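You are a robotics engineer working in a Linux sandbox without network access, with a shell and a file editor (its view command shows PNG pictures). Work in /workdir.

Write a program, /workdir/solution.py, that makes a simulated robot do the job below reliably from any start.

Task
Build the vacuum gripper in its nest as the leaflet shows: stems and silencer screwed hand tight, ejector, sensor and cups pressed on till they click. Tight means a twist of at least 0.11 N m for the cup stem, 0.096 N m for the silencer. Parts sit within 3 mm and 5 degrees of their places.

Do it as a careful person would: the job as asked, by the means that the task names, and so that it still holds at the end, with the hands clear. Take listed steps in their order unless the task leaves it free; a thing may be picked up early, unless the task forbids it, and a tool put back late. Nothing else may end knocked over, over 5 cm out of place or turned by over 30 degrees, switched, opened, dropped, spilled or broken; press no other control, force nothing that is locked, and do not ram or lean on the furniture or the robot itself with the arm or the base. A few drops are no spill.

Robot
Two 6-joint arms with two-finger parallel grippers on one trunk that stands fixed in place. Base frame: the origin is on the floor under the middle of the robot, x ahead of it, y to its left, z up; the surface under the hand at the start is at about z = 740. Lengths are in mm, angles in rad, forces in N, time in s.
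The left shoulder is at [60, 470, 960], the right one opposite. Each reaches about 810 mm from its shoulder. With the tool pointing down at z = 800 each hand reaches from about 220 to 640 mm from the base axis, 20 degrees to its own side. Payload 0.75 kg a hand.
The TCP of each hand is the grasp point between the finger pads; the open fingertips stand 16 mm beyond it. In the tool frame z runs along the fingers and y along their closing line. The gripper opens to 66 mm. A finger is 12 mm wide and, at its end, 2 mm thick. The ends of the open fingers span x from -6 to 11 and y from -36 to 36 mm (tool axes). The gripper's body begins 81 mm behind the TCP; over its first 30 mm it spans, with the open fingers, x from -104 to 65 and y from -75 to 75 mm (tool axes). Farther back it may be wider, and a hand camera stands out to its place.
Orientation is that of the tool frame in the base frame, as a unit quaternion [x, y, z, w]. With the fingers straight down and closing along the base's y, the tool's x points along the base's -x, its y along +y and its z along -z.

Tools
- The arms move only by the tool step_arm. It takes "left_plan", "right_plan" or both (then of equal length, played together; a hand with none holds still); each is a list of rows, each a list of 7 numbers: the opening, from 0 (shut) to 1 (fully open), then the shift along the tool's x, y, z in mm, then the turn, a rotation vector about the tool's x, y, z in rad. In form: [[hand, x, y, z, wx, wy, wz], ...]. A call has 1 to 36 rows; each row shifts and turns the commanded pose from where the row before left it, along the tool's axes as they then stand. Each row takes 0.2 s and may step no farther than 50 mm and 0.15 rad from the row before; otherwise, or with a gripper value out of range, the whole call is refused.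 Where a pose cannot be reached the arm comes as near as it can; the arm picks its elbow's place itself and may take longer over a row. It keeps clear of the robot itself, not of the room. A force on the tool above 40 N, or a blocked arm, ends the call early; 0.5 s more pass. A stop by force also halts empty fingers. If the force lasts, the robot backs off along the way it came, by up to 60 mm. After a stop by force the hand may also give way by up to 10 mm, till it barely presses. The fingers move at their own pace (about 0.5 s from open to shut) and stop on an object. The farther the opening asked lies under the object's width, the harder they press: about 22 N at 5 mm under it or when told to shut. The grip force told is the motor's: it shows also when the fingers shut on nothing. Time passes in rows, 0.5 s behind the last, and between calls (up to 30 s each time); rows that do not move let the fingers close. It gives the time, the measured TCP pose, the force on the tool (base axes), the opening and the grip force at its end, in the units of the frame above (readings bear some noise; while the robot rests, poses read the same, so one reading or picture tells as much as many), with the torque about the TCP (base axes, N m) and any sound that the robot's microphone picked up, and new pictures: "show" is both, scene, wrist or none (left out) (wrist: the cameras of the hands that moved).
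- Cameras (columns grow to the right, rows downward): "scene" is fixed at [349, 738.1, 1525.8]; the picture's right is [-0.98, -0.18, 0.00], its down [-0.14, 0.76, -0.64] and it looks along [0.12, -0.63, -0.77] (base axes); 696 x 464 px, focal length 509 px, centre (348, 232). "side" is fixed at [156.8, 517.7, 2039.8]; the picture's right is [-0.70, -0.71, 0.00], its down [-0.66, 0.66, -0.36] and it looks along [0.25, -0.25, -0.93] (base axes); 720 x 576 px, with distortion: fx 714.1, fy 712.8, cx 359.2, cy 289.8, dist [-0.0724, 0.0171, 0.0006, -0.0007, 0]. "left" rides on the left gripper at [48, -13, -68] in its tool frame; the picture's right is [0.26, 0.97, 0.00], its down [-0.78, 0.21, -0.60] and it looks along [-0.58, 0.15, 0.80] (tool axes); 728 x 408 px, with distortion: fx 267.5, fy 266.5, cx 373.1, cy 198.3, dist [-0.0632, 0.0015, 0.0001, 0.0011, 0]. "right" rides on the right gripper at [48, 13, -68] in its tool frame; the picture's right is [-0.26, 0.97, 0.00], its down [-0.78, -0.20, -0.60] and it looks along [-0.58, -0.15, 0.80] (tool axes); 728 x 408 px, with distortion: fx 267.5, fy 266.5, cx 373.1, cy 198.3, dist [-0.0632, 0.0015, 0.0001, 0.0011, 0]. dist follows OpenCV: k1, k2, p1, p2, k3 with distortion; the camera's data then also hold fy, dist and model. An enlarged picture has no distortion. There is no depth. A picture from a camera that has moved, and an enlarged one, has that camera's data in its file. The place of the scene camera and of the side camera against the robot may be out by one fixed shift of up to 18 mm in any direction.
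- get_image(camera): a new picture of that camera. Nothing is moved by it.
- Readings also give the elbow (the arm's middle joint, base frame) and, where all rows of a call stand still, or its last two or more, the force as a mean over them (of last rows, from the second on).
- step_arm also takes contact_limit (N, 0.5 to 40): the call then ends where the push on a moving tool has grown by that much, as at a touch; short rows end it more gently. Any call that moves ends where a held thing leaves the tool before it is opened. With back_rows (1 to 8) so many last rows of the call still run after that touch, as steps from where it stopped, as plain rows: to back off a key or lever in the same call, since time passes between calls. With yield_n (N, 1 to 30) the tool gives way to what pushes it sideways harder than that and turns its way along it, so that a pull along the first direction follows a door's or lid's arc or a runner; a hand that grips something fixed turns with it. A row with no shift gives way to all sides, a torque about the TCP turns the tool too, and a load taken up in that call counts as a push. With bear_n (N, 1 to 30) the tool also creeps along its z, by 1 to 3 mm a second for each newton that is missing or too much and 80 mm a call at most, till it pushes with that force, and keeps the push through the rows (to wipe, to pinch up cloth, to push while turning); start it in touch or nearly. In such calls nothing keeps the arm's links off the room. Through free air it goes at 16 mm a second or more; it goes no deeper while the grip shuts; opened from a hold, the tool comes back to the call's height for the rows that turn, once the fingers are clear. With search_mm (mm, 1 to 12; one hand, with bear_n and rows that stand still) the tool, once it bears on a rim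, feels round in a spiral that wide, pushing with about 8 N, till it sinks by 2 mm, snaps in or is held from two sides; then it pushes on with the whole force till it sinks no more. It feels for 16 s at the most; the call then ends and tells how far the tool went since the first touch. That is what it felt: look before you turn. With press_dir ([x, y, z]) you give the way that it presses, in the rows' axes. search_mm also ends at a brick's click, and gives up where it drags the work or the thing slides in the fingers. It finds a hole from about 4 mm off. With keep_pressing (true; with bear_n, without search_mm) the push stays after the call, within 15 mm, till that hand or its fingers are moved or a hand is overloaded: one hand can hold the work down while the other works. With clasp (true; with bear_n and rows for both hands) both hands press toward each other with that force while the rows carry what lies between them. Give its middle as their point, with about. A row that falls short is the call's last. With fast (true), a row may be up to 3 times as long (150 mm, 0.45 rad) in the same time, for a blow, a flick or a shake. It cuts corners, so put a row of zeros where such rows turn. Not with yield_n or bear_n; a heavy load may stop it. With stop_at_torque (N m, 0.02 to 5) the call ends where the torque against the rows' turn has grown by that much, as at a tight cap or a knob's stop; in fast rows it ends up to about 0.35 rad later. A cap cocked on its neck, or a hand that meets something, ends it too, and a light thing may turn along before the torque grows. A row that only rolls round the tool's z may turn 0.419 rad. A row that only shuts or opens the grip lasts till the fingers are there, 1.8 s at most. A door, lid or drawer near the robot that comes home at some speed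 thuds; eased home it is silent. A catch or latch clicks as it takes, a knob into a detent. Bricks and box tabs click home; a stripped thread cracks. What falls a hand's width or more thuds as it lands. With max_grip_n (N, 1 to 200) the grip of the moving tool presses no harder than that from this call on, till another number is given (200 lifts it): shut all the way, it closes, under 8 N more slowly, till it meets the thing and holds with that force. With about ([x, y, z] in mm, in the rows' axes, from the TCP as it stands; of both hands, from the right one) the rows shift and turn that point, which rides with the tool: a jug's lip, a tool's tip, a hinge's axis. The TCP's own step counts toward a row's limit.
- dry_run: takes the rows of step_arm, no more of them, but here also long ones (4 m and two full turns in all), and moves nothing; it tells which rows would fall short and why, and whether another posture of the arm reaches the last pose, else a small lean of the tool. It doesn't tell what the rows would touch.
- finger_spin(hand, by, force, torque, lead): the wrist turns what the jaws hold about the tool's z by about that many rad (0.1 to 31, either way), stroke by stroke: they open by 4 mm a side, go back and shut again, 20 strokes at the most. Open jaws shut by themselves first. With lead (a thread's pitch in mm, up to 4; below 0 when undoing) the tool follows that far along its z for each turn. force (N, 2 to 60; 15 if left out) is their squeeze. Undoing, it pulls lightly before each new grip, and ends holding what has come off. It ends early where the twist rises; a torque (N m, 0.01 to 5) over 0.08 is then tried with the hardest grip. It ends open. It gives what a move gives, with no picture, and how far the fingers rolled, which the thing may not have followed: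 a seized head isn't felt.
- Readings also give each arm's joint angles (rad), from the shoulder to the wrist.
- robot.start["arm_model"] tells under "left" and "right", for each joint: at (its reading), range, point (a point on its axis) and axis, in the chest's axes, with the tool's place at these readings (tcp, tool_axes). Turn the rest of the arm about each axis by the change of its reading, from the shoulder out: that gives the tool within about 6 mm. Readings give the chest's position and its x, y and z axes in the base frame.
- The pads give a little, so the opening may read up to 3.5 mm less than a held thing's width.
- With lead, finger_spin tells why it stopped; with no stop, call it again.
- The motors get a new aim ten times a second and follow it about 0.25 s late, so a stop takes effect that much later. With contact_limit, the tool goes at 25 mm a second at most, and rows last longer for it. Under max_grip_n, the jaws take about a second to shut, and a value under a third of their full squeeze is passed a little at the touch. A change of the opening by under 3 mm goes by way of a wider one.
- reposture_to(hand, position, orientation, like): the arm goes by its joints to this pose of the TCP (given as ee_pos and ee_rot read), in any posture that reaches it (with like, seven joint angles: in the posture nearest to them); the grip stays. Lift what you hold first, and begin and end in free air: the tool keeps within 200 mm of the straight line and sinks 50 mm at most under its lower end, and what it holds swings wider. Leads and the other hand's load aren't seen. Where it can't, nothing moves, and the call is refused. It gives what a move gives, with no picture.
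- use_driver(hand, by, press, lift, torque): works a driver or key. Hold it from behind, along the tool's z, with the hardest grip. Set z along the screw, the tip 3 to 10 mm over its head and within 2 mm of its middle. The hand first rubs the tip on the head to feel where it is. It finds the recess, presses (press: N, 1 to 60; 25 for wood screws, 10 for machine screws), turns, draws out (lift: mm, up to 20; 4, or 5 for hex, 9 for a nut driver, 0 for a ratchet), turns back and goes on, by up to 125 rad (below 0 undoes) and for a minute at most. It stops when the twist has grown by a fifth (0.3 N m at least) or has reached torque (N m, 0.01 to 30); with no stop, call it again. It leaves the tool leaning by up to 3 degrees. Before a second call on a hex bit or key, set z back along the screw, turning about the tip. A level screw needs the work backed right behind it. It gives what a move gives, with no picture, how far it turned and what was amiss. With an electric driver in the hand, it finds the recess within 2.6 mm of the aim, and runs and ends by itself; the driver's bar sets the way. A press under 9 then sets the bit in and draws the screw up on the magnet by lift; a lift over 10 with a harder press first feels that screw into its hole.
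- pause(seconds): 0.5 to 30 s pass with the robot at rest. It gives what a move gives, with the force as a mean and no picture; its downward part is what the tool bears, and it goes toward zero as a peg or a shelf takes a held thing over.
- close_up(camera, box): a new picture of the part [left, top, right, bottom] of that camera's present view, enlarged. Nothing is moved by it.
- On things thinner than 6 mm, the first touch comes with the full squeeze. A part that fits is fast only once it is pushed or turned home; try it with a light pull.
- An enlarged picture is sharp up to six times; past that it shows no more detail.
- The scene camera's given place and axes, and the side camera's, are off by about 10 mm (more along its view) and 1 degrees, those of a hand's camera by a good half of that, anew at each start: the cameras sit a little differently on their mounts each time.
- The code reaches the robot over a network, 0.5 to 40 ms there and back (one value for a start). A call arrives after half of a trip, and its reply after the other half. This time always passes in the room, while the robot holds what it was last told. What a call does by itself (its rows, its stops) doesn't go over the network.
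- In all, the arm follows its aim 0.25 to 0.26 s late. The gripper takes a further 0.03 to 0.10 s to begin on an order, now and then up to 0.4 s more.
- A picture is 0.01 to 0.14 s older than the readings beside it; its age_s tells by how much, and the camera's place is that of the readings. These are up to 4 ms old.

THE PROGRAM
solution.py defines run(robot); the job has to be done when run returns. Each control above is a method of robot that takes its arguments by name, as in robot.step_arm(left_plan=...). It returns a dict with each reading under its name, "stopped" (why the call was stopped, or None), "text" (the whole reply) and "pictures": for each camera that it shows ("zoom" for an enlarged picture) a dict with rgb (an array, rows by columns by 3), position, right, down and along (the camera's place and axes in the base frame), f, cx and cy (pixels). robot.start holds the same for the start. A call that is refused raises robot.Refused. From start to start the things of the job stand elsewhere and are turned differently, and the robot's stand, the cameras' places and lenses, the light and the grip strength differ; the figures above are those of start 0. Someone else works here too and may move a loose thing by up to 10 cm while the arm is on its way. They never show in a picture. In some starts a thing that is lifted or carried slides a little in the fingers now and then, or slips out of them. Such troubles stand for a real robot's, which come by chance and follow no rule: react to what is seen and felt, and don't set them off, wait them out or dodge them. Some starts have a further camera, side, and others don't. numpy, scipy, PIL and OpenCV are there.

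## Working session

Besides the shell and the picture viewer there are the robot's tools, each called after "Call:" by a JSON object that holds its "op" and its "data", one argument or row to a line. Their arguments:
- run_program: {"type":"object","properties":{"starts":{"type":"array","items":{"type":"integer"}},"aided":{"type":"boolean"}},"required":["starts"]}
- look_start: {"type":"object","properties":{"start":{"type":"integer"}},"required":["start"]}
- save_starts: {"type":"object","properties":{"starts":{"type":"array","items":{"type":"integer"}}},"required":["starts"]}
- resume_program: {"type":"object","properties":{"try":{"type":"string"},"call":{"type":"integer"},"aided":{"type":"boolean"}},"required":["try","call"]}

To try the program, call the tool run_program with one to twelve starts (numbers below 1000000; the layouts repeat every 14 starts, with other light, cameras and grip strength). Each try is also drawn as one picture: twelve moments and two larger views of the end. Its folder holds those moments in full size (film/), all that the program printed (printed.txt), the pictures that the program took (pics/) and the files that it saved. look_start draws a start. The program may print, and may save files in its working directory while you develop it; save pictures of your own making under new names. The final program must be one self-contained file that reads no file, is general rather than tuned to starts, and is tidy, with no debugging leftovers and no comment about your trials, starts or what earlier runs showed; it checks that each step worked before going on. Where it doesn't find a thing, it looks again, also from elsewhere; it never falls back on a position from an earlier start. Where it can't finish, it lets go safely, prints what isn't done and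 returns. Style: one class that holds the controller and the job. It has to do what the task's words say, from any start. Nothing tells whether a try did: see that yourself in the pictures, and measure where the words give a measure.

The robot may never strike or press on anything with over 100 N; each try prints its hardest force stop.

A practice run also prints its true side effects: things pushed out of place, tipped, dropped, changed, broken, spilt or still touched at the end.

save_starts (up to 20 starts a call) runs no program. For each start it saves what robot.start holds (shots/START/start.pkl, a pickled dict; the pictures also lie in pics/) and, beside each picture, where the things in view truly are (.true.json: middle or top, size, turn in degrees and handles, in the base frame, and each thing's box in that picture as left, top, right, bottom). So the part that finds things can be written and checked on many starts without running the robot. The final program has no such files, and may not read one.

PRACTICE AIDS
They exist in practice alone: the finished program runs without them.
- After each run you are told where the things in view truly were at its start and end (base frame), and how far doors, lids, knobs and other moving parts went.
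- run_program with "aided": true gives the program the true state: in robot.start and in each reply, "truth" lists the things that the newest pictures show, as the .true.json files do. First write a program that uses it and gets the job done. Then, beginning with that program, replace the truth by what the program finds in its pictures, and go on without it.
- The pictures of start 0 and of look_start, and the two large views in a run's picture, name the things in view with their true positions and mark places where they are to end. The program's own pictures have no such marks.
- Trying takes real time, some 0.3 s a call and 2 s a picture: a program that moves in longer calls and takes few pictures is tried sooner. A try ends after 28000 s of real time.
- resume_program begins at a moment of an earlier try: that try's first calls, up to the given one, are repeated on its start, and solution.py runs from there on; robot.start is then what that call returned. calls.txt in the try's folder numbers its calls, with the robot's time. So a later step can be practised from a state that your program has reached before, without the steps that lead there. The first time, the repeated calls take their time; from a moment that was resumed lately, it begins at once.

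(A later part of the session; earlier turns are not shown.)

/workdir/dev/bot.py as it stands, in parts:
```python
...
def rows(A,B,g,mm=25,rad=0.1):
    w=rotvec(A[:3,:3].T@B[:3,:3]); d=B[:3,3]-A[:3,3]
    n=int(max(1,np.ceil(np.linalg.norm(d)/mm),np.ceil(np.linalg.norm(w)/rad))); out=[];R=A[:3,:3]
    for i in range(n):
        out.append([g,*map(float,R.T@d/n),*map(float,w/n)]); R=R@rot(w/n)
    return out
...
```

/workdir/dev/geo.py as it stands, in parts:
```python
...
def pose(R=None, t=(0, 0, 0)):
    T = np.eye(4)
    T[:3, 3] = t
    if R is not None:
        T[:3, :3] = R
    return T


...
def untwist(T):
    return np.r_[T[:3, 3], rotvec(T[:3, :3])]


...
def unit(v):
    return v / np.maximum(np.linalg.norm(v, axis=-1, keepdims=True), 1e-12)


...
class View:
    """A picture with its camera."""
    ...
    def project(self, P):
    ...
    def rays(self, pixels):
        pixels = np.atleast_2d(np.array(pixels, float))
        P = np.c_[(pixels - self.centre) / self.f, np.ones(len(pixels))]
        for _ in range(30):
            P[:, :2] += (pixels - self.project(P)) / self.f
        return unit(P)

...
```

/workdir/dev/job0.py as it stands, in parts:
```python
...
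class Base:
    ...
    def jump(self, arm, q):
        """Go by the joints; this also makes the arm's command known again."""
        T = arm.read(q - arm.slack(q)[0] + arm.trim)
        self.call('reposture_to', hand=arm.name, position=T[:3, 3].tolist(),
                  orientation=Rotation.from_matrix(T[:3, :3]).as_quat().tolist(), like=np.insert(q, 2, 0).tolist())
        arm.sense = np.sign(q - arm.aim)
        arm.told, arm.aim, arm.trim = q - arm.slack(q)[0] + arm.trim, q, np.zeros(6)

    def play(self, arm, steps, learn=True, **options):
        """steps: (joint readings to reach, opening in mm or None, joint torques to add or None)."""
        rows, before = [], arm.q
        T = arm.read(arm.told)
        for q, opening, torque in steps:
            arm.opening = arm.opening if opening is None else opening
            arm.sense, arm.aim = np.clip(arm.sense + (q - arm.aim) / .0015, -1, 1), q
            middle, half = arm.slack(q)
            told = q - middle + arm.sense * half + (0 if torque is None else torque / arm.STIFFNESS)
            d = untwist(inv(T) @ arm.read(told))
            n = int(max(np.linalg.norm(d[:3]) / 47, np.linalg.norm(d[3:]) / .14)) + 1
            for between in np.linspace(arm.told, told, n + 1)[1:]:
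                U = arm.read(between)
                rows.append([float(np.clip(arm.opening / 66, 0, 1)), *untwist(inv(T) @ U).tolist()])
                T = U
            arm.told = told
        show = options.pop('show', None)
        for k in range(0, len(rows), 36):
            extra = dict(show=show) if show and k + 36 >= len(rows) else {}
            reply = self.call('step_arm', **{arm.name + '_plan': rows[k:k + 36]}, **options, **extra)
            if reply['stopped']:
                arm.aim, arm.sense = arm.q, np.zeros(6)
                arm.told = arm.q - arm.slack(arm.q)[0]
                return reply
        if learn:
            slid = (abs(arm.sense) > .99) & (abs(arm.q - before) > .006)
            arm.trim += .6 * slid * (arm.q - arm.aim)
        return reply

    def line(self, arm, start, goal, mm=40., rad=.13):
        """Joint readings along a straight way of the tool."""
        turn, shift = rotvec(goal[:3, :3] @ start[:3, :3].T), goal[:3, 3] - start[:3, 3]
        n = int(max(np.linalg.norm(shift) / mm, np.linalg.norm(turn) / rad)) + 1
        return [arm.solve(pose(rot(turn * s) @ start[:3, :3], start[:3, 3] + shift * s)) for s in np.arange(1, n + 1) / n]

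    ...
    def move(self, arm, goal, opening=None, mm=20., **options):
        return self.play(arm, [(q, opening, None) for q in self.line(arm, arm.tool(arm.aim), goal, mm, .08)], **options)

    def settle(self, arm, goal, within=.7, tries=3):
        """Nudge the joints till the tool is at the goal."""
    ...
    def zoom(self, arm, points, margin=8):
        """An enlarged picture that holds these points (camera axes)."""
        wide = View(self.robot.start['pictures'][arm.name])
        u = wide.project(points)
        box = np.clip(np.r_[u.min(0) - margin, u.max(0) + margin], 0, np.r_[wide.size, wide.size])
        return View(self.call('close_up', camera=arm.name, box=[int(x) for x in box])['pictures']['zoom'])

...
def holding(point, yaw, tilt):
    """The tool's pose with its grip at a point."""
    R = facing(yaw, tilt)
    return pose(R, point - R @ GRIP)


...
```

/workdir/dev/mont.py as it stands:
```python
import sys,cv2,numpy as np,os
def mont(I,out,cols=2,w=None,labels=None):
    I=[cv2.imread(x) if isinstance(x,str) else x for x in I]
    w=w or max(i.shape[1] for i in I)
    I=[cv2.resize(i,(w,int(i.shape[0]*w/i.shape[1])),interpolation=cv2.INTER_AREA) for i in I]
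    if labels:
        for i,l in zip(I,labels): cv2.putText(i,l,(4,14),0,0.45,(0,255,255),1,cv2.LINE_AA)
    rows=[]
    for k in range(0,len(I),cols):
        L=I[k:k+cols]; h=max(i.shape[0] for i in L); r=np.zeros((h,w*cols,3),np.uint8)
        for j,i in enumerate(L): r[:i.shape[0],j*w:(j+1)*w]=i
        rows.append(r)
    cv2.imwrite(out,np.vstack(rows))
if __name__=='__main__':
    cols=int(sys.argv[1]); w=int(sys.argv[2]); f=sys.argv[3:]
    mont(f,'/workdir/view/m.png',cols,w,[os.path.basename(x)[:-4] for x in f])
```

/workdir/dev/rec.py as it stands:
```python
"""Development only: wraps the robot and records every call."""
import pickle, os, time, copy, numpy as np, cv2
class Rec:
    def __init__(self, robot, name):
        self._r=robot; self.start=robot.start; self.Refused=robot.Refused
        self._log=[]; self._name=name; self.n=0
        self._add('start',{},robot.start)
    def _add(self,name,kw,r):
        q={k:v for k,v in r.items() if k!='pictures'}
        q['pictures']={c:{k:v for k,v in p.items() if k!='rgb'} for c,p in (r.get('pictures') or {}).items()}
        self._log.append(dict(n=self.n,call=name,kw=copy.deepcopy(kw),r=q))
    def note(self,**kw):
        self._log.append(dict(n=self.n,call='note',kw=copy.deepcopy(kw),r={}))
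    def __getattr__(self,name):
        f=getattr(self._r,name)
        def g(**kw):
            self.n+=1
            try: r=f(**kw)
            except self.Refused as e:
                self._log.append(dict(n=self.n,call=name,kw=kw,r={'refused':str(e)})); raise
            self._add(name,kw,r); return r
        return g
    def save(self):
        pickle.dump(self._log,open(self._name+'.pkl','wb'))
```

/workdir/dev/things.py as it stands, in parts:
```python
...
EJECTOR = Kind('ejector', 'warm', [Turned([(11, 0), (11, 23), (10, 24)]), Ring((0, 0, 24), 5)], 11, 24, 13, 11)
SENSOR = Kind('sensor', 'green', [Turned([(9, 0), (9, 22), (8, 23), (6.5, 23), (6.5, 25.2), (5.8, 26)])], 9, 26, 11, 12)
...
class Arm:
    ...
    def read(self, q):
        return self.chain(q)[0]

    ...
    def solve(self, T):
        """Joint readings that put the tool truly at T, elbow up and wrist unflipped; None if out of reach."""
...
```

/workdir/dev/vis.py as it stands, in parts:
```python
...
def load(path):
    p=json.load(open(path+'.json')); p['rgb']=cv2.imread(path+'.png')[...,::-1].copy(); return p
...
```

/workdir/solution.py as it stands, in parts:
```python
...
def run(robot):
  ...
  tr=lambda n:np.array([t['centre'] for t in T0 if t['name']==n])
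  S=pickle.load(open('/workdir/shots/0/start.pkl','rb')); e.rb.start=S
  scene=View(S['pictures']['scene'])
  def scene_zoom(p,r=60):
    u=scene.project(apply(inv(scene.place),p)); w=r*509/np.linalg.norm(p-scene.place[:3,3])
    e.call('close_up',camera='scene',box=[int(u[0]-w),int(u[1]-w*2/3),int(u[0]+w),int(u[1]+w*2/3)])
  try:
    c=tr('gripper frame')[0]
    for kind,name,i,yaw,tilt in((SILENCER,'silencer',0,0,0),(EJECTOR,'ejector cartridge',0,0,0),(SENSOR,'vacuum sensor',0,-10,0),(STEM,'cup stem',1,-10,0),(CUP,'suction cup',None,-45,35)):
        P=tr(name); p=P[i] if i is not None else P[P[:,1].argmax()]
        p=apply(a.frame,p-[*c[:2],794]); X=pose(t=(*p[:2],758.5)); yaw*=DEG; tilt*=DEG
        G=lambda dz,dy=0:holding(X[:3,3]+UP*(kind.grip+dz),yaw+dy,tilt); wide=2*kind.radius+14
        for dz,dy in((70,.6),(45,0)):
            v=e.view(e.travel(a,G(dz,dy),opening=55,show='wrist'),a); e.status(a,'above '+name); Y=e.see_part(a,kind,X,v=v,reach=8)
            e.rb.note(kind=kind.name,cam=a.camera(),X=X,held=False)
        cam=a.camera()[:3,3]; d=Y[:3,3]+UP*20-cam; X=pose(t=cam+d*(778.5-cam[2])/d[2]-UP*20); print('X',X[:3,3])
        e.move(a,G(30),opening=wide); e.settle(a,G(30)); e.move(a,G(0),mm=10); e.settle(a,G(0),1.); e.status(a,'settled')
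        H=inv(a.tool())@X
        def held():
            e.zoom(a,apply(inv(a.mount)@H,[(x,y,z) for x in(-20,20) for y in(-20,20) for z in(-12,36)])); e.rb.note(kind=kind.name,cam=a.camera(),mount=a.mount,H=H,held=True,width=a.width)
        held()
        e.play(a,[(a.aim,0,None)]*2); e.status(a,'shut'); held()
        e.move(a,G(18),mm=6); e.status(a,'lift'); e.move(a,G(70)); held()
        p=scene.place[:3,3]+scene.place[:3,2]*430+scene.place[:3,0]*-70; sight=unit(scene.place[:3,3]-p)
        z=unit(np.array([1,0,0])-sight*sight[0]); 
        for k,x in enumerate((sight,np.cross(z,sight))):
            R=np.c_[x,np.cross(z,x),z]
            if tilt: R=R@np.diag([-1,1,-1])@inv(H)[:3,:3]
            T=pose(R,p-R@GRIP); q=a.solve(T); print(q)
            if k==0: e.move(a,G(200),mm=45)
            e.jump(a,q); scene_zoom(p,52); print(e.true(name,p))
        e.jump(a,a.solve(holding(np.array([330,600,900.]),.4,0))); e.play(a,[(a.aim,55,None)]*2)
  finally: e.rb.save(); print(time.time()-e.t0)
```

View /workdir/view/m.png

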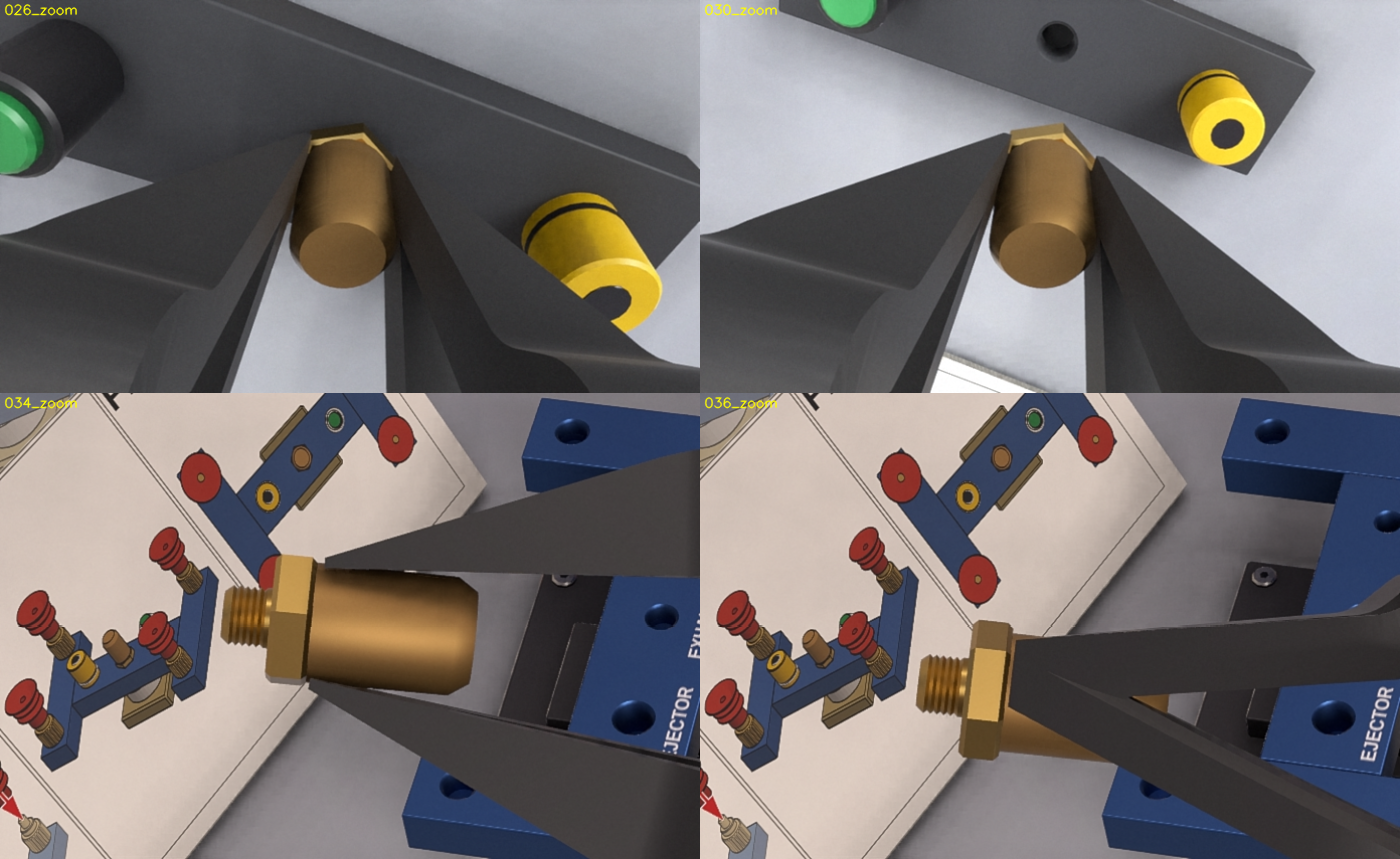

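```bash
cd /workdir; python3 - <<'EOF'
s=open('solution.py').read()
s=s.replace("((SILENCER,'silencer',0,0,0),(EJECTOR","((EJECTOR")
s=s.replace("p=scene.place[:3,3]+scene.place[:3,2]*430+scene.place[:3,0]*-70;","p=scene.place[:3,3]+scene.place[:3,2]*470+scene.place[:3,0]*-110+scene.place[:3,1]*90;")
s=s.replace("z=unit(np.array([1,0,0])-sight*sight[0]); ","z=np.array([1,0,-.5]); z=unit(z-sight*(sight@z))")
s=s.replace("e.jump(a,q); scene_zoom","e.play(a,[(q,None,None)]); scene_zoom")
s=s.replace("e.jump(a,a.solve(holding(np.array([330,600,900.]),.4,0))); e.play(a,[(a.aim,55,None)]*2)","e.play(a,[(a.solve(holding(np.array([400,640,900.]),.4,0)),None,None)]); e.play(a,[(a.aim,55,None)]*2)")
s=s.replace("e.settle(a,G(30)); e.move(a,G(0),mm=10); e.settle(a,G(0),1.);","e.move(a,G(0),mm=10);")
open('solution.py','w').write(s)
EOF
python3 - <<'EOF'
import sys; sys.path.insert(0,'/workdir/dev')
from exp import *
S=pickle.load(open('/workdir/shots/0/start.pkl','rb')); a=Arm('left',S); scene=View(S['pictures']['scene'])
p=scene.place[:3,3]+scene.place[:3,2]*470+scene.place[:3,0]*-110+scene.place[:3,1]*90;sight=unit(scene.place[:3,3]-p)
z=np.array([1,0,-.5]); z=unit(z-sight*(sight@z)); print(p,z)
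for x in (sight,np.cross(z,sight)):
    R=np.c_[x,np.cross(z,x),z]; print(a.solve(pose(R,p)))
print(a.limits)
EOF
```

```text
[ 499.22  531.83 1106.29] [0.92 0.36 0.15]
[ 0.04 -0.12  2.37 -2.61  0.92  0.12]
[ 0.04 -0.12  2.37 -2.61  0.92 -1.46]
[[-3.05  3.05]
 [-1.82  1.22]
 [ 0.03  3.11]
 [-3.05  3.05]
 [-1.83  2.2 ]
 [-3.05  3.05]]
```

```bash
cd /workdir; sed -i 's/z=np.array(\[1,0,-.5\])/z=np.array([.5,.7,-.6])/' solution.py
python3 - <<'EOF'
import sys; sys.path.insert(0,'/workdir/dev')
from exp import *
S=pickle.load(open('/workdir/shots/0/start.pkl','rb')); a=Arm('left',S); scene=View(S['pictures']['scene'])
p=scene.place[:3,3]+scene.place[:3,2]*470+scene.place[:3,0]*-110+scene.place[:3,1]*90;sight=unit(scene.place[:3,3]-p)
z=np.array([.5,.7,-.6]); z=unit(z-sight*(sight@z)); print(p,z)
for x in (sight,np.cross(z,sight)):
    R=np.c_[x,np.cross(z,x),z]; print(a.solve(pose(R,p)))
EOF
```

```text
[ 499.22  531.83 1106.29] [ 0.39  0.87 -0.29]
[ 0.3   0.11  1.76 -1.32  1.37 -0.85]
[ 0.3   0.11  1.76 -1.32  1.37 -2.42]
```

Call:
{"op": "resume_program", "data": {
  "try": "007_start0",
  "call": 7,
  "aided": true
}}

```text
start 0: the program crashed; ended at 33 s after 18 calls; force stops 0; side effects: vg ejector is still touched; picture: runs/010_start0/film.png
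truly, at the start (base frame, mm): silencer middle [539.0, 382.0, 770.0], turned -95.0 degrees; ejector cartridge middle [544.0, 436.0, 764.0], turned -95.0 degrees; vacuum sensor middle [535.0, 329.0, 766.0], turned -95.0 degrees; cup stem middle [414.0, 479.0, 771.0], turned -101.0 degrees; cup stem middle [404.0, 432.0, 771.0], turned -101.0 degrees; cup stem middle [395.0, 385.0, 771.0], turned -101.0 degrees; cup stem middle [385.0, 337.0, 771.0], turned -101.0 degrees; suction cup middle [479.0, -10.0, 773.0], turned -76.0 degrees; suction cup middle [495.0, -74.0, 773.0], turned -76.0 degrees; suction cup middle [510.0, -138.0, 773.0], turned -76.0 degrees; suction cup middle [526.0, -202.0, 773.0], turned -76.0 degrees; cup holder middle [502.0, -106.0, 752.0], turned -76.0 degrees; gripper frame middle [524.0, 150.0, 771.0], turned -90.0 degrees; stem holder middle [399.0, 408.0, 749.0], turned -101.0 degrees; fittings holder middle [539.0, 382.0, 749.0], turned -95.0 degrees
truly, at the end (base frame, mm): silencer middle [538.0, 382.0, 770.0], turned -94.0 degrees; ejector cartridge middle [508.0, 538.0, 1105.0], turned 120.0 degrees; vacuum sensor middle [534.0, 328.0, 766.0], turned -94.0 degrees; cup stem middle [414.0, 479.0, 771.0], turned -101.0 degrees; cup stem middle [404.0, 432.0, 771.0], turned -101.0 degrees; cup stem middle [395.0, 385.0, 771.0], turned -101.0 degrees; cup stem middle [385.0, 337.0, 771.0], turned -101.0 degrees; suction cup middle [479.0, -10.0, 773.0], turned -76.0 degrees; suction cup middle [495.0, -74.0, 773.0], turned -76.0 degrees; suction cup middle [510.0, -138.0, 773.0], turned -76.0 degrees; suction cup middle [526.0, -202.0, 773.0], turned -76.0 degrees; cup holder middle [502.0, -106.0, 752.0], turned -76.0 degrees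; fittings holder middle [538.0, 382.0, 749.0], turned -94.0 degrees; stem holder middle [399.0, 408.0, 749.0], turned -101.0 degrees
0.16, -0.02]
 wide 0.9316239316239316 [536.86 431.8  758.84  -0.01   0.03  -0.  ]
  # 4 close_up None ['3.39 times; it has an f, cx and cy of its own']
 zoom 0.5732758620689655 [536.37 431.73 760.96   0.04  -0.15   0.  ]
X [537.43 431.96 758.5 ]
settled #6 t=22 grip [537.36 430.51 769.76] dq [ 2.9 -2.6  4.  -0.2 -5.3 -1.6] w 36.0 0.2 F [0.7, -0.1, 3.1] [0.07, 0.2, 0.0]
  # 7 close_up None ['2.05 times; it has an f, cx and cy of its own']
shut #8 t=23 grip [537.14 430.83 769.47] dq [ 3.  -2.6  5.1 -2.1 -6.1  2.7] w 20.3 21.5 F [0.7, -0.6, 3.2] [-0.03, 0.12, 0.05]
  # 9 close_up None ['2.05 times; it has an f, cx and cy of its own']
lift #10 t=24 grip [537.6  431.06 786.67] dq [ 1.7  0.3  2.5 -0.  -6.1 -2.4] w 20.3 21.7 F [0.7, 0.3, -5.6] [0.02, -0.2, -0.03]
  # 12 close_up None ['2.05 times; it has an f, cx and cy of its own']
[ 0.33  0.11  1.76 -1.34  1.36 -0.78]
  # 15 close_up None ['6.44 times; it has an f, cx and cy of its own']
{'name': 'ejector cartridge', 'centre': [507.0, 539.0, 1103.0], 'size': [22.0, 22.0, 37.0], 'yaw': 163.0, 'tilt': 73, 'foot_top_z': [1084.0, 1122.0]}
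[ 0.33  0.09  1.78 -1.34  1.36 -2.35]
  # 17 close_up None ['6.44 times; it has an f, cx and cy of its own']
{'name': 'ejector cartridge', 'centre': [508.0, 538.0, 1105.0], 'size': [22.0, 22.0, 37.0], 'yaw': 120.0, 'tilt': 73, 'foot_top_z': [1086.0, 1123.0]}
28.741947174072266
Traceback (most recent call last):
  File "solution.py", line 36, in run
    e.play(a,[(a.solve(holding(np.array([400,640,900.]),.4,0)),None,None)]); e.play(a,[(a.aim,55,None)]*2)
    ~~~~~~^^^^^^^^^^^^^^^^^^^^^^^^^^^^^^^^^^^^^^^^^^^^^^^^^^^^^^^^^^^^^^^^^
  File "/workdir/dev/job0.py", line 49, in play
    reply = self.call('step_arm', **{arm.name + '_plan': rows[k:k + 36]}, **options, **extra)
  File "/workdir/dev/exp.py", line 18, in call
    r=super().call(c,**kw)
  File "/workdir/dev/job0.py", line 15, in call
    reply = getattr(self.robot, control)(**arguments)
  File "/workdir/dev/rec.py", line 18, in g
    try: r=f(**kw)
           ~^^^^^^
Refused: row 2 steps farther than a row can; nothing moved
```

```bash
cd /workdir; python3 - <<'EOF'
s=open('dev/job0.py').read()
old=s[s.index("            d = untwist(inv(T) @ arm.read(told))"):s.index("            arm.told = told")]
new='''            ahead = [told]
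            while ahead:
                U = arm.read(ahead[-1])
                d = untwist(inv(T) @ U)
                if np.linalg.norm(d[:3]) > 49.5 or np.linalg.norm(d[3:]) > .149:
                    ahead.append((arm.told + ahead[-1]) / 2)
                else:
                    rows.append([float(np.clip(arm.opening / 66, 0, 1)), *d.tolist()])
                    T, arm.told = U, ahead.pop()
'''
s=s.replace(old+"            arm.told = told\n",new)
open('dev/job0.py','w').write(s)
s=open('solution.py').read()
s=s.replace("((EJECTOR,'ejector cartridge',0,0,0),(SENSOR","((SENSOR")
open('solution.py','w').write(s)
EOF
sed -n 28,58p dev/job0.py
```

```text
        arm.told, arm.aim, arm.trim = q - arm.slack(q)[0] + arm.trim, q, np.zeros(6)

    def play(self, arm, steps, learn=True, **options):
        """steps: (joint readings to reach, opening in mm or None, joint torques to add or None)."""
        rows, before = [], arm.q
        T = arm.read(arm.told)
        for q, opening, torque in steps:
            arm.opening = arm.opening if opening is None else opening
            arm.sense, arm.aim = np.clip(arm.sense + (q - arm.aim) / .0015, -1, 1), q
            middle, half = arm.slack(q)
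            told = q - middle + arm.sense * half + (0 if torque is None else torque / arm.STIFFNESS)
            ahead = [told]
            while ahead:
                U = arm.read(ahead[-1])
                d = untwist(inv(T) @ U)
                if np.linalg.norm(d[:3]) > 49.5 or np.linalg.norm(d[3:]) > .149:
                    ahead.append((arm.told + ahead[-1]) / 2)
                else:
                    rows.append([float(np.clip(arm.opening / 66, 0, 1)), *d.tolist()])
                    T, arm.told = U, ahead.pop()
        show = options.pop('show', None)
        for k in range(0, len(rows), 36):
            extra = dict(show=show) if show and k + 36 >= len(rows) else {}
            reply = self.call('step_arm', **{arm.name + '_plan': rows[k:k + 36]}, **options, **extra)
            if reply['stopped']:
                arm.aim, arm.sense = arm.q, np.zeros(6)
                arm.told = arm.q - arm.slack(arm.q)[0]
                return reply
        if learn:
            slid = (abs(arm.sense) > .99) & (abs(arm.q - before) > .006)
            arm.trim += .6 * slid * (arm.q - arm.aim)
```

Call:
{"op": "resume_program", "data": {
  "try": "007_start0",
  "call": 7,
  "aided": true
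}}

```text
start 0: the program ran to its end; ended at 112 s after 58 calls; force stops 0; side effects: none; picture: runs/011_start0/film.png
truly, at the start (base frame, mm): silencer middle [539.0, 382.0, 770.0], turned -95.0 degrees; ejector cartridge middle [544.0, 436.0, 764.0], turned -95.0 degrees; vacuum sensor middle [535.0, 329.0, 766.0], turned -95.0 degrees; cup stem middle [414.0, 479.0, 771.0], turned -101.0 degrees; cup stem middle [404.0, 432.0, 771.0], turned -101.0 degrees; cup stem middle [395.0, 385.0, 771.0], turned -101.0 degrees; cup stem middle [385.0, 337.0, 771.0], turned -101.0 degrees; suction cup middle [479.0, -10.0, 773.0], turned -76.0 degrees; suction cup middle [495.0, -74.0, 773.0], turned -76.0 degrees; suction cup middle [510.0, -138.0, 773.0], turned -76.0 degrees; suction cup middle [526.0, -202.0, 773.0], turned -76.0 degrees; cup holder middle [502.0, -106.0, 752.0], turned -76.0 degrees; gripper frame middle [524.0, 150.0, 771.0], turned -90.0 degrees; stem holder middle [399.0, 408.0, 749.0], turned -101.0 degrees; fittings holder middle [539.0, 382.0, 749.0], turned -95.0 degrees
truly, at the end (base frame, mm): silencer middle [539.0, 382.0, 770.0], turned -95.0 degrees; ejector cartridge middle [544.0, 436.0, 764.0], turned -95.0 degrees; vacuum sensor middle [340.0, 648.0, 749.0], turned 112.0 degrees; cup stem middle [413.0, 479.0, 771.0], turned -101.0 degrees; cup stem middle [459.0, 638.0, 751.0], turned 103.0 degrees; cup stem middle [394.0, 385.0, 771.0], turned -101.0 degrees; cup stem middle [385.0, 337.0, 771.0], turned -101.0 degrees; suction cup middle [511.0, 559.0, 758.0], turned -37.0 degrees; suction cup middle [495.0, -73.0, 773.0], turned -76.0 degrees; suction cup middle [510.0, -138.0, 773.0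], turned -76.0 degrees; suction cup middle [526.0, -202.0, 773.0], turned -76.0 degrees; stem holder middle [399.0, 408.0, 749.0], turned -101.0 degrees; fittings holder middle [539.0, 382.0, 749.0], turned -95.0 degrees; cup holder middle [503.0, -105.0, 752.0], turned -76.0 degrees
  # 31 close_up None ['2.15 times; it has an f, cx and cy of its own']
[ 0.33  0.11  1.76 -1.34  1.36 -0.78]
  # 34 close_up None ['6.44 times; it has an f, cx and cy of its own']
{'name': 'cup stem', 'centre': [505.0, 533.0, 1106.0], 'size': [22.0, 22.0, 41.0], 'yaw': 164.0, 'tilt': 73, 'foot_top_z': [1086.0, 1126.0]}
[ 0.33  0.09  1.78 -1.34  1.36 -2.35]
  # 36 close_up None ['6.44 times; it has an f, cx and cy of its own']
{'name': 'cup stem', 'centre': [505.0, 533.0, 1107.0], 'size': [22.0, 22.0, 41.0], 'yaw': 125.0, 'tilt': 73, 'foot_top_z': [1087.0, 1127.0]}
  # 38 step_arm None ['heard: thud']
above suction cup #39 t=76 grip [467.03 -16.2  842.61] dq [ 3.3 -2.3  5.7 -3.8 -7.  -3.1] w 54.7 0.1 F [-0.3, -0.8, 2.6] [0.08, 0.08, 0.09]
 wide 0.958041958041958 [469.61 -15.17 759.02  -0.    -0.15   0.  ]
  # 40 close_up None ['3.43 times; it has an f, cx and cy of its own']
 zoom 0.6458333333333334 [469.5  -14.82 760.76  -0.1   -0.69  -0.  ]
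above suction cup #41 t=79 grip [471.7  -12.89 817.71] dq [ -3.7   1.5  -3.5 -13.9   2.5  14. ] w 54.7 0.0 F [0.2, -0.1, 2.5] [0.15, 0.17, 0.04]
 wide 0.8471337579617835 [468.68 -15.16 759.3   -0.11  -0.13  -0.  ]
  # 42 close_up None ['2.56 times; it has an f, cx and cy of its own']
 zoom 0.6489028213166145 [469.1  -15.51 761.13  -0.24  -0.36  -0.  ]
X [471.47 -17.57 758.5 ]
settled #44 t=82 grip [472.97 -17.44 773.57] dq [-2.4 -0.9 -0.1  0.5 -4.  -2.7] w 49.8 0.1 F [-2.6, 4.2, 1.6] [0.18, 0.04, 0.02]
  # 45 close_up None ['1.98 times; it has an f, cx and cy of its own']
shut #46 t=84 grip [472.86 -17.74 773.35] dq [-2.1 -0.1 -1.   1.2 -4.2 -2.5] w 29.8 21.7 F [-4.5, 6.2, 4.3] [-0.02, -0.01, -0.01]
  # 47 close_up None ['1.98 times; it has an f, cx and cy of its own']
lift #48 t=85 grip [472.36 -17.06 790.65] dq [-3.   0.5 -2.2  8.9  2.  -8.6] w 29.8 21.9 F [4.6, -5.9, -5.5] [-0.11, -0.15, -0.01]
  # 50 close_up None ['1.98 times; it has an f, cx and cy of its own']
[ 0.18  0.23  1.26 -0.73  1.62 -2.01]
  # 53 close_up None ['6.44 times; it has an f, cx and cy of its own']
{'name': 'suction cup', 'centre': [507.0, 536.0, 1108.0], 'size': [36.0, 36.0, 30.0], 'yaw': 173.0, 'tilt': 72, 'foot_top_z': [1080.0, 1137.0]}
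[ 0.3   0.52  1.29 -1.41  1.96  3.08]
  # 56 close_up None ['6.44 times; it has an f, cx and cy of its own']
{'name': 'suction cup', 'centre': [511.0, 531.0, 1102.0], 'size': [36.0, 36.0, 30.0], 'yaw': 139.0, 'tilt': 74, 'foot_top_z': [1073.0, 1130.0]}
  # 58 step_arm None ['heard: thud']
141.16958832740784
```

```bash
cd /workdir; python3 - <<'EOF'
import json,glob
L=[]
for r in ('010','011'):
  for f in sorted(glob.glob(f'runs/{r}_start0/pics/*zoom.json')):
    d=json.load(open(f))
    if d['position'][2]>1400: L.append(f[:-5]+'.png'); print(f,d['f'])
import sys; sys.path.insert(0,'dev')
from mont import mont
mont(L,'view/m.png',2,696)
EOF
```

```text
runs/010_start0/pics/028_zoom.json 3280.0
runs/010_start0/pics/030_zoom.json 3280.0
runs/011_start0/pics/028_zoom.json 3280.0
runs/011_start0/pics/030_zoom.json 3280.0
runs/011_start0/pics/050_zoom.json 3280.0
runs/011_start0/pics/053_zoom.json 3280.0
runs/011_start0/pics/074_zoom.json 3280.0
runs/011_start0/pics/079_zoom.json 3280.0
```

View /workdir/view/m.png

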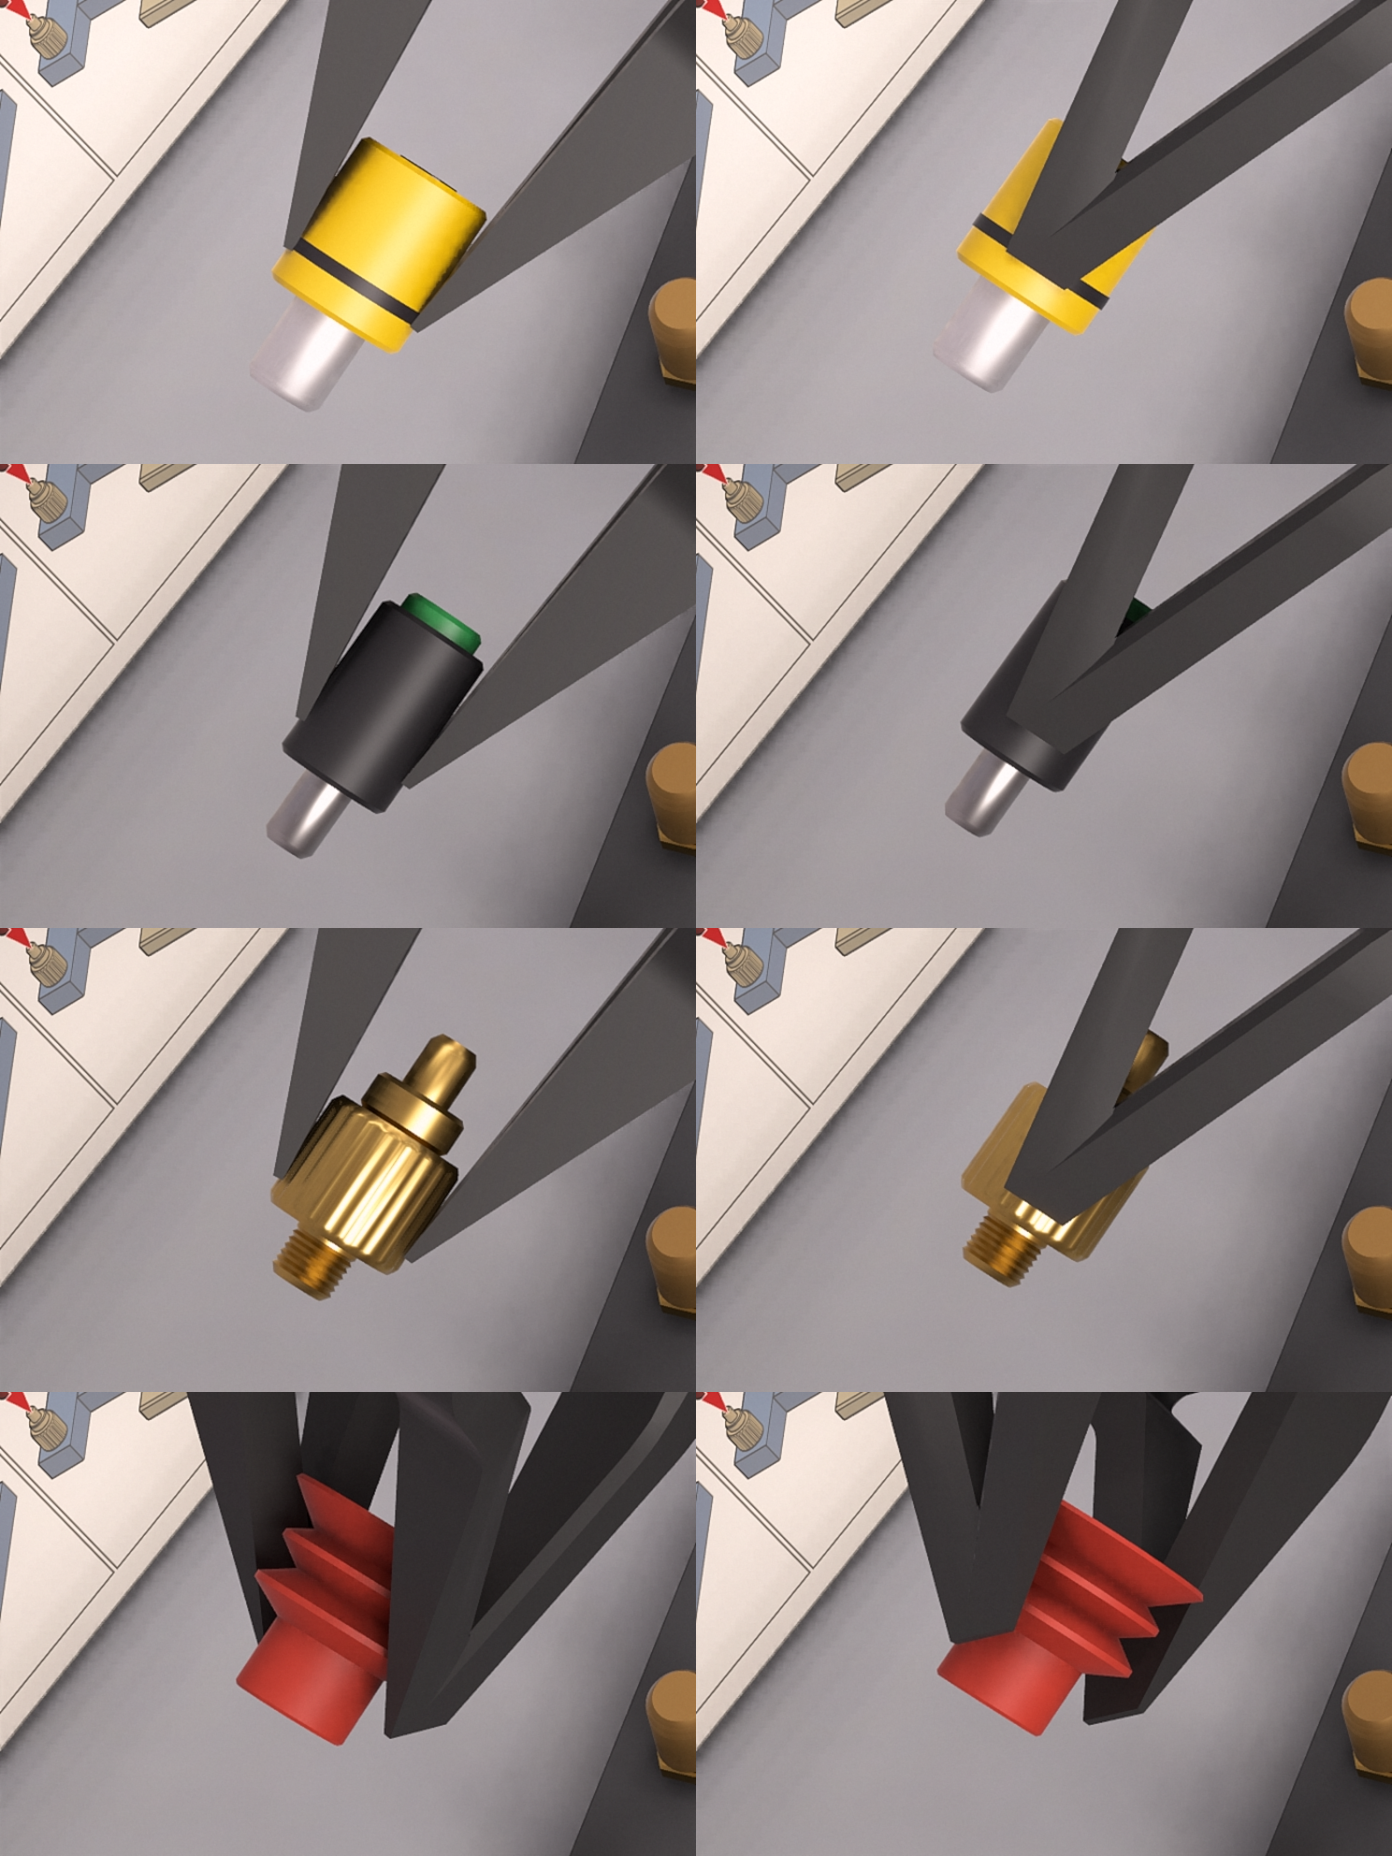

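```bash
cd /workdir; cat > dev/meas.py <<'EOF'
import cv2,numpy as np,sys
sys.path.insert(0,'dev')
from mont import mont
def rect(f,base,top,L,z0,k=16):
    # base/top pixels of the axis ends, L mm between them; z0 = height of base
    im=cv2.imread(f); base=np.array(base,float); top=np.array(top,float); up=(top-base)/L; right=np.array([-up[1],up[0]])
    W,H=44*k,48*k
    xs,ys=np.meshgrid(np.arange(W),np.arange(H)); r=(xs-W/2)/k; z=(H-ys)/k-14
    P=base+r[...,None]*right+(z-z0)[...,None]*up
    o=cv2.remap(im,P[...,0].astype('f'),P[...,1].astype('f'),cv2.INTER_CUBIC)
    g=o.copy()
    for i in range(-22,23): cv2.line(g,(W//2+i*k,0),(W//2+i*k,H),(255,255,0) if i%5==0 else (255,255,255),1)
    for j in range(-14,35):
        y=H-(j+14)*k; cv2.line(g,(0,y),(W,y),(255,255,0) if j%5==0 else (255,255,255),1)
        if j%5==0: cv2.putText(o,str(j),(2,y),0,.5,(255,0,0),2)
    print(f,np.linalg.norm(up)); return cv2.addWeighted(o,.78,g,.22,0)
I=[rect('runs/009_start0/pics/034_zoom.png',(222,220),(474,244),37,-7),
rect('runs/010_start0/pics/028_zoom.png',(281,394),(427,173),37,-13),
rect('runs/011_start0/pics/028_zoom.png',(286,383),(445,153),37,-11),
rect('runs/011_start0/pics/050_zoom.png',(299,357),(456,114),41,-8),
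rect('runs/011_start0/pics/074_zoom.png',(288,326),(403,147),29.5,0),
rect('runs/011_start0/pics/079_zoom.png',(292,312),(398,141),29.5,0)]
mont(I[:2],'view/m1.png',2); mont(I[2:4],'view/m2.png',2); mont(I[4:],'view/m3.png',2)
EOF
python3 dev/meas.py
```

```text
runs/009_start0/pics/034_zoom.png 6.8416291166688605
runs/010_start0/pics/028_zoom.png 7.158693703755794
runs/011_start0/pics/028_zoom.png 7.556990678048247
runs/011_start0/pics/050_zoom.png 7.056245519597344
runs/011_start0/pics/074_zoom.png 7.21213825686523
runs/011_start0/pics/079_zoom.png 6.819964945770179
```

View /workdir/view/m1.png

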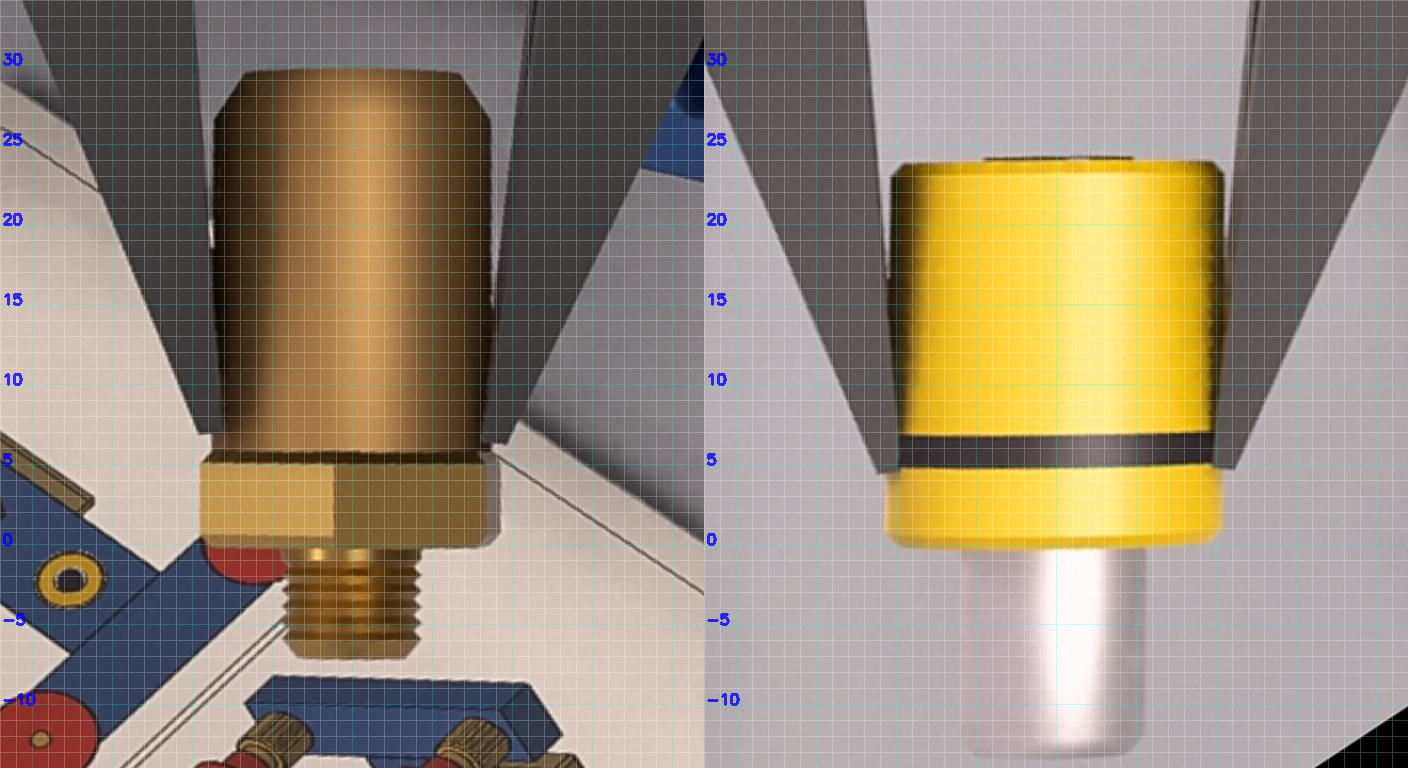

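View /workdir/view/m2.png

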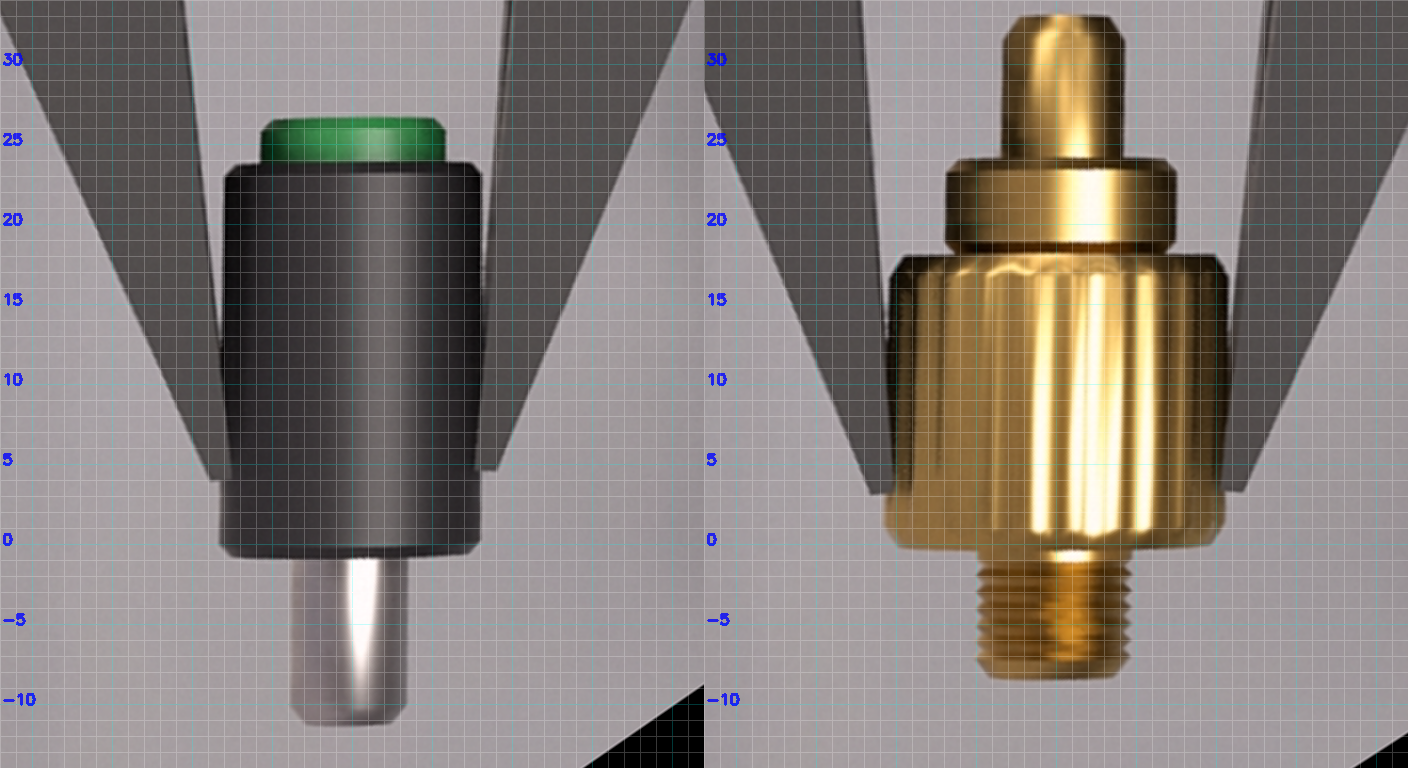

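View /workdir/view/m3.png

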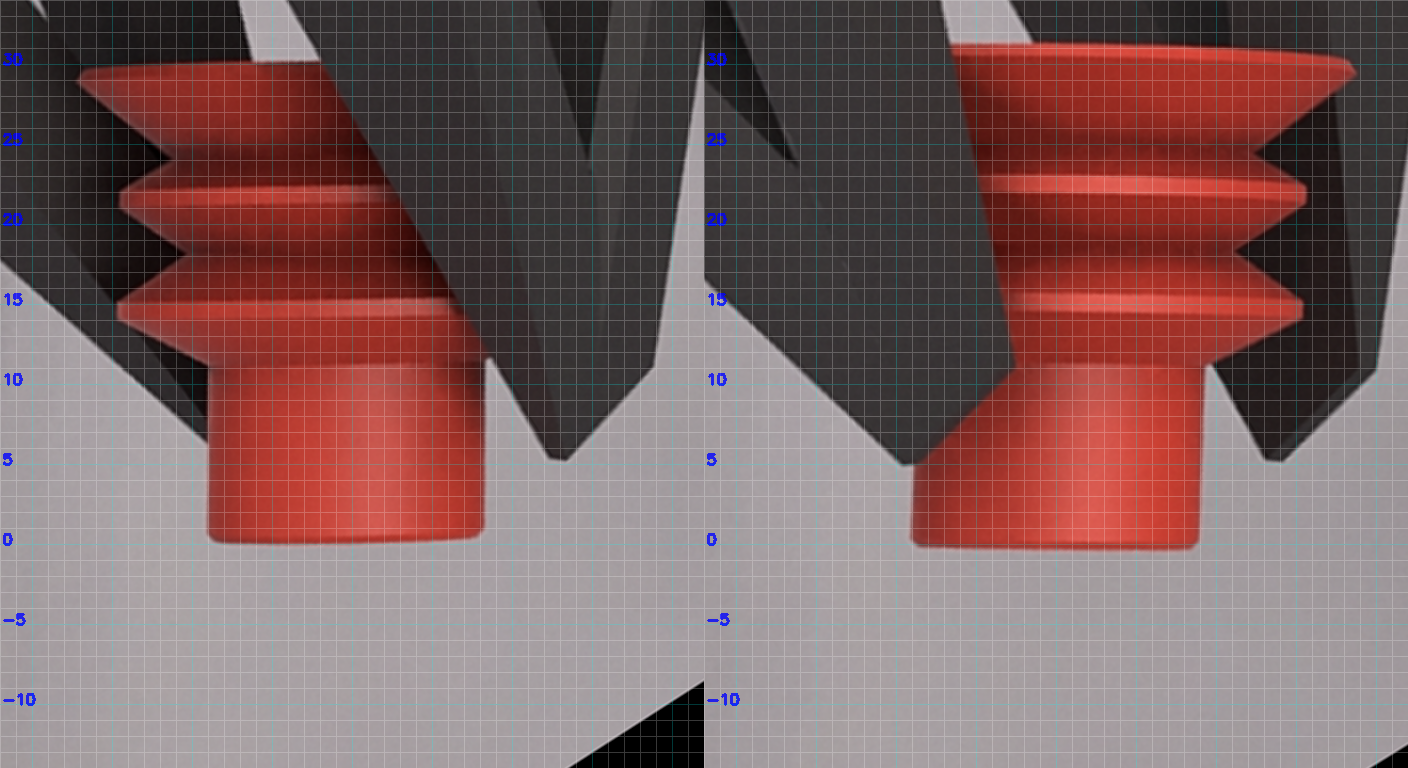

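```bash
cd /workdir; cat > dev/meas.py <<'EOF'
import cv2,numpy as np,sys,json
sys.path.insert(0,'dev')
from mont import mont
from geo import *
def rect(f,base,top,L,z0,centre,k=16):
    im=cv2.imread(f); d=json.load(open(f[:-3]+'json')); d['rgb']=im; v=View(d)
    dist=np.linalg.norm(np.array(centre)-d['position'])
    b,t=v.rays([base,top])*dist; up=unit(t-b); right=unit(np.cross(unit(b+t),up)); print(f,np.linalg.norm(t-b))
    W,H=44*k,48*k
    xs,ys=np.meshgrid(np.arange(W),np.arange(H)); r=(xs-W/2)/k; z=(H-ys)/k-14
    P=v.project(b+r[...,None]*right+(z-z0)[...,None]*up)
    o=cv2.remap(im,P[...,0].astype('f'),P[...,1].astype('f'),cv2.INTER_CUBIC)
    g=o.copy()
    for i in range(-22,23): cv2.line(g,(W//2+i*k,0),(W//2+i*k,H),(255,255,0) if i%5==0 else (255,255,255),1)
    for j in range(-14,35):
        y=H-(j+14)*k; cv2.line(g,(0,y),(W,y),(255,255,0) if j%5==0 else (255,255,255),1)
        if j%5==0: cv2.putText(o,str(j),(2,y),0,.5,(255,0,0),2)
    return cv2.addWeighted(o,.85,g,.15,0)
I=[rect('runs/009_start0/pics/034_zoom.png',(222,220),(474,244),37,-7,(474,485,1200)),
rect('runs/010_start0/pics/028_zoom.png',(281,394),(427,173),37,-13,(507,539,1103)),
rect('runs/011_start0/pics/028_zoom.png',(286,383),(447,154),37,-11,(506,537,1104)),
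rect('runs/011_start0/pics/050_zoom.png',(299,357),(459,115),41,-8,(505,533,1106)),
rect('runs/011_start0/pics/074_zoom.png',(288,326),(403,147),29.5,0,(507,536,1108)),
rect('runs/011_start0/pics/079_zoom.png',(292,312),(401,143),29.5,0,(511,531,1102))]
mont(I[:2],'view/m1.png',2); mont(I[2:4],'view/m2.png',2); mont(I[4:],'view/m3.png',2)
EOF
python3 dev/meas.py
```

```text
runs/009_start0/pics/034_zoom.png 36.8591312906724
runs/010_start0/pics/028_zoom.png 36.420187360374484
runs/011_start0/pics/028_zoom.png 38.56010430810368
runs/011_start0/pics/050_zoom.png 40.16866206499912
runs/011_start0/pics/074_zoom.png 29.233333326742766
runs/011_start0/pics/079_zoom.png 28.142577031221634
```

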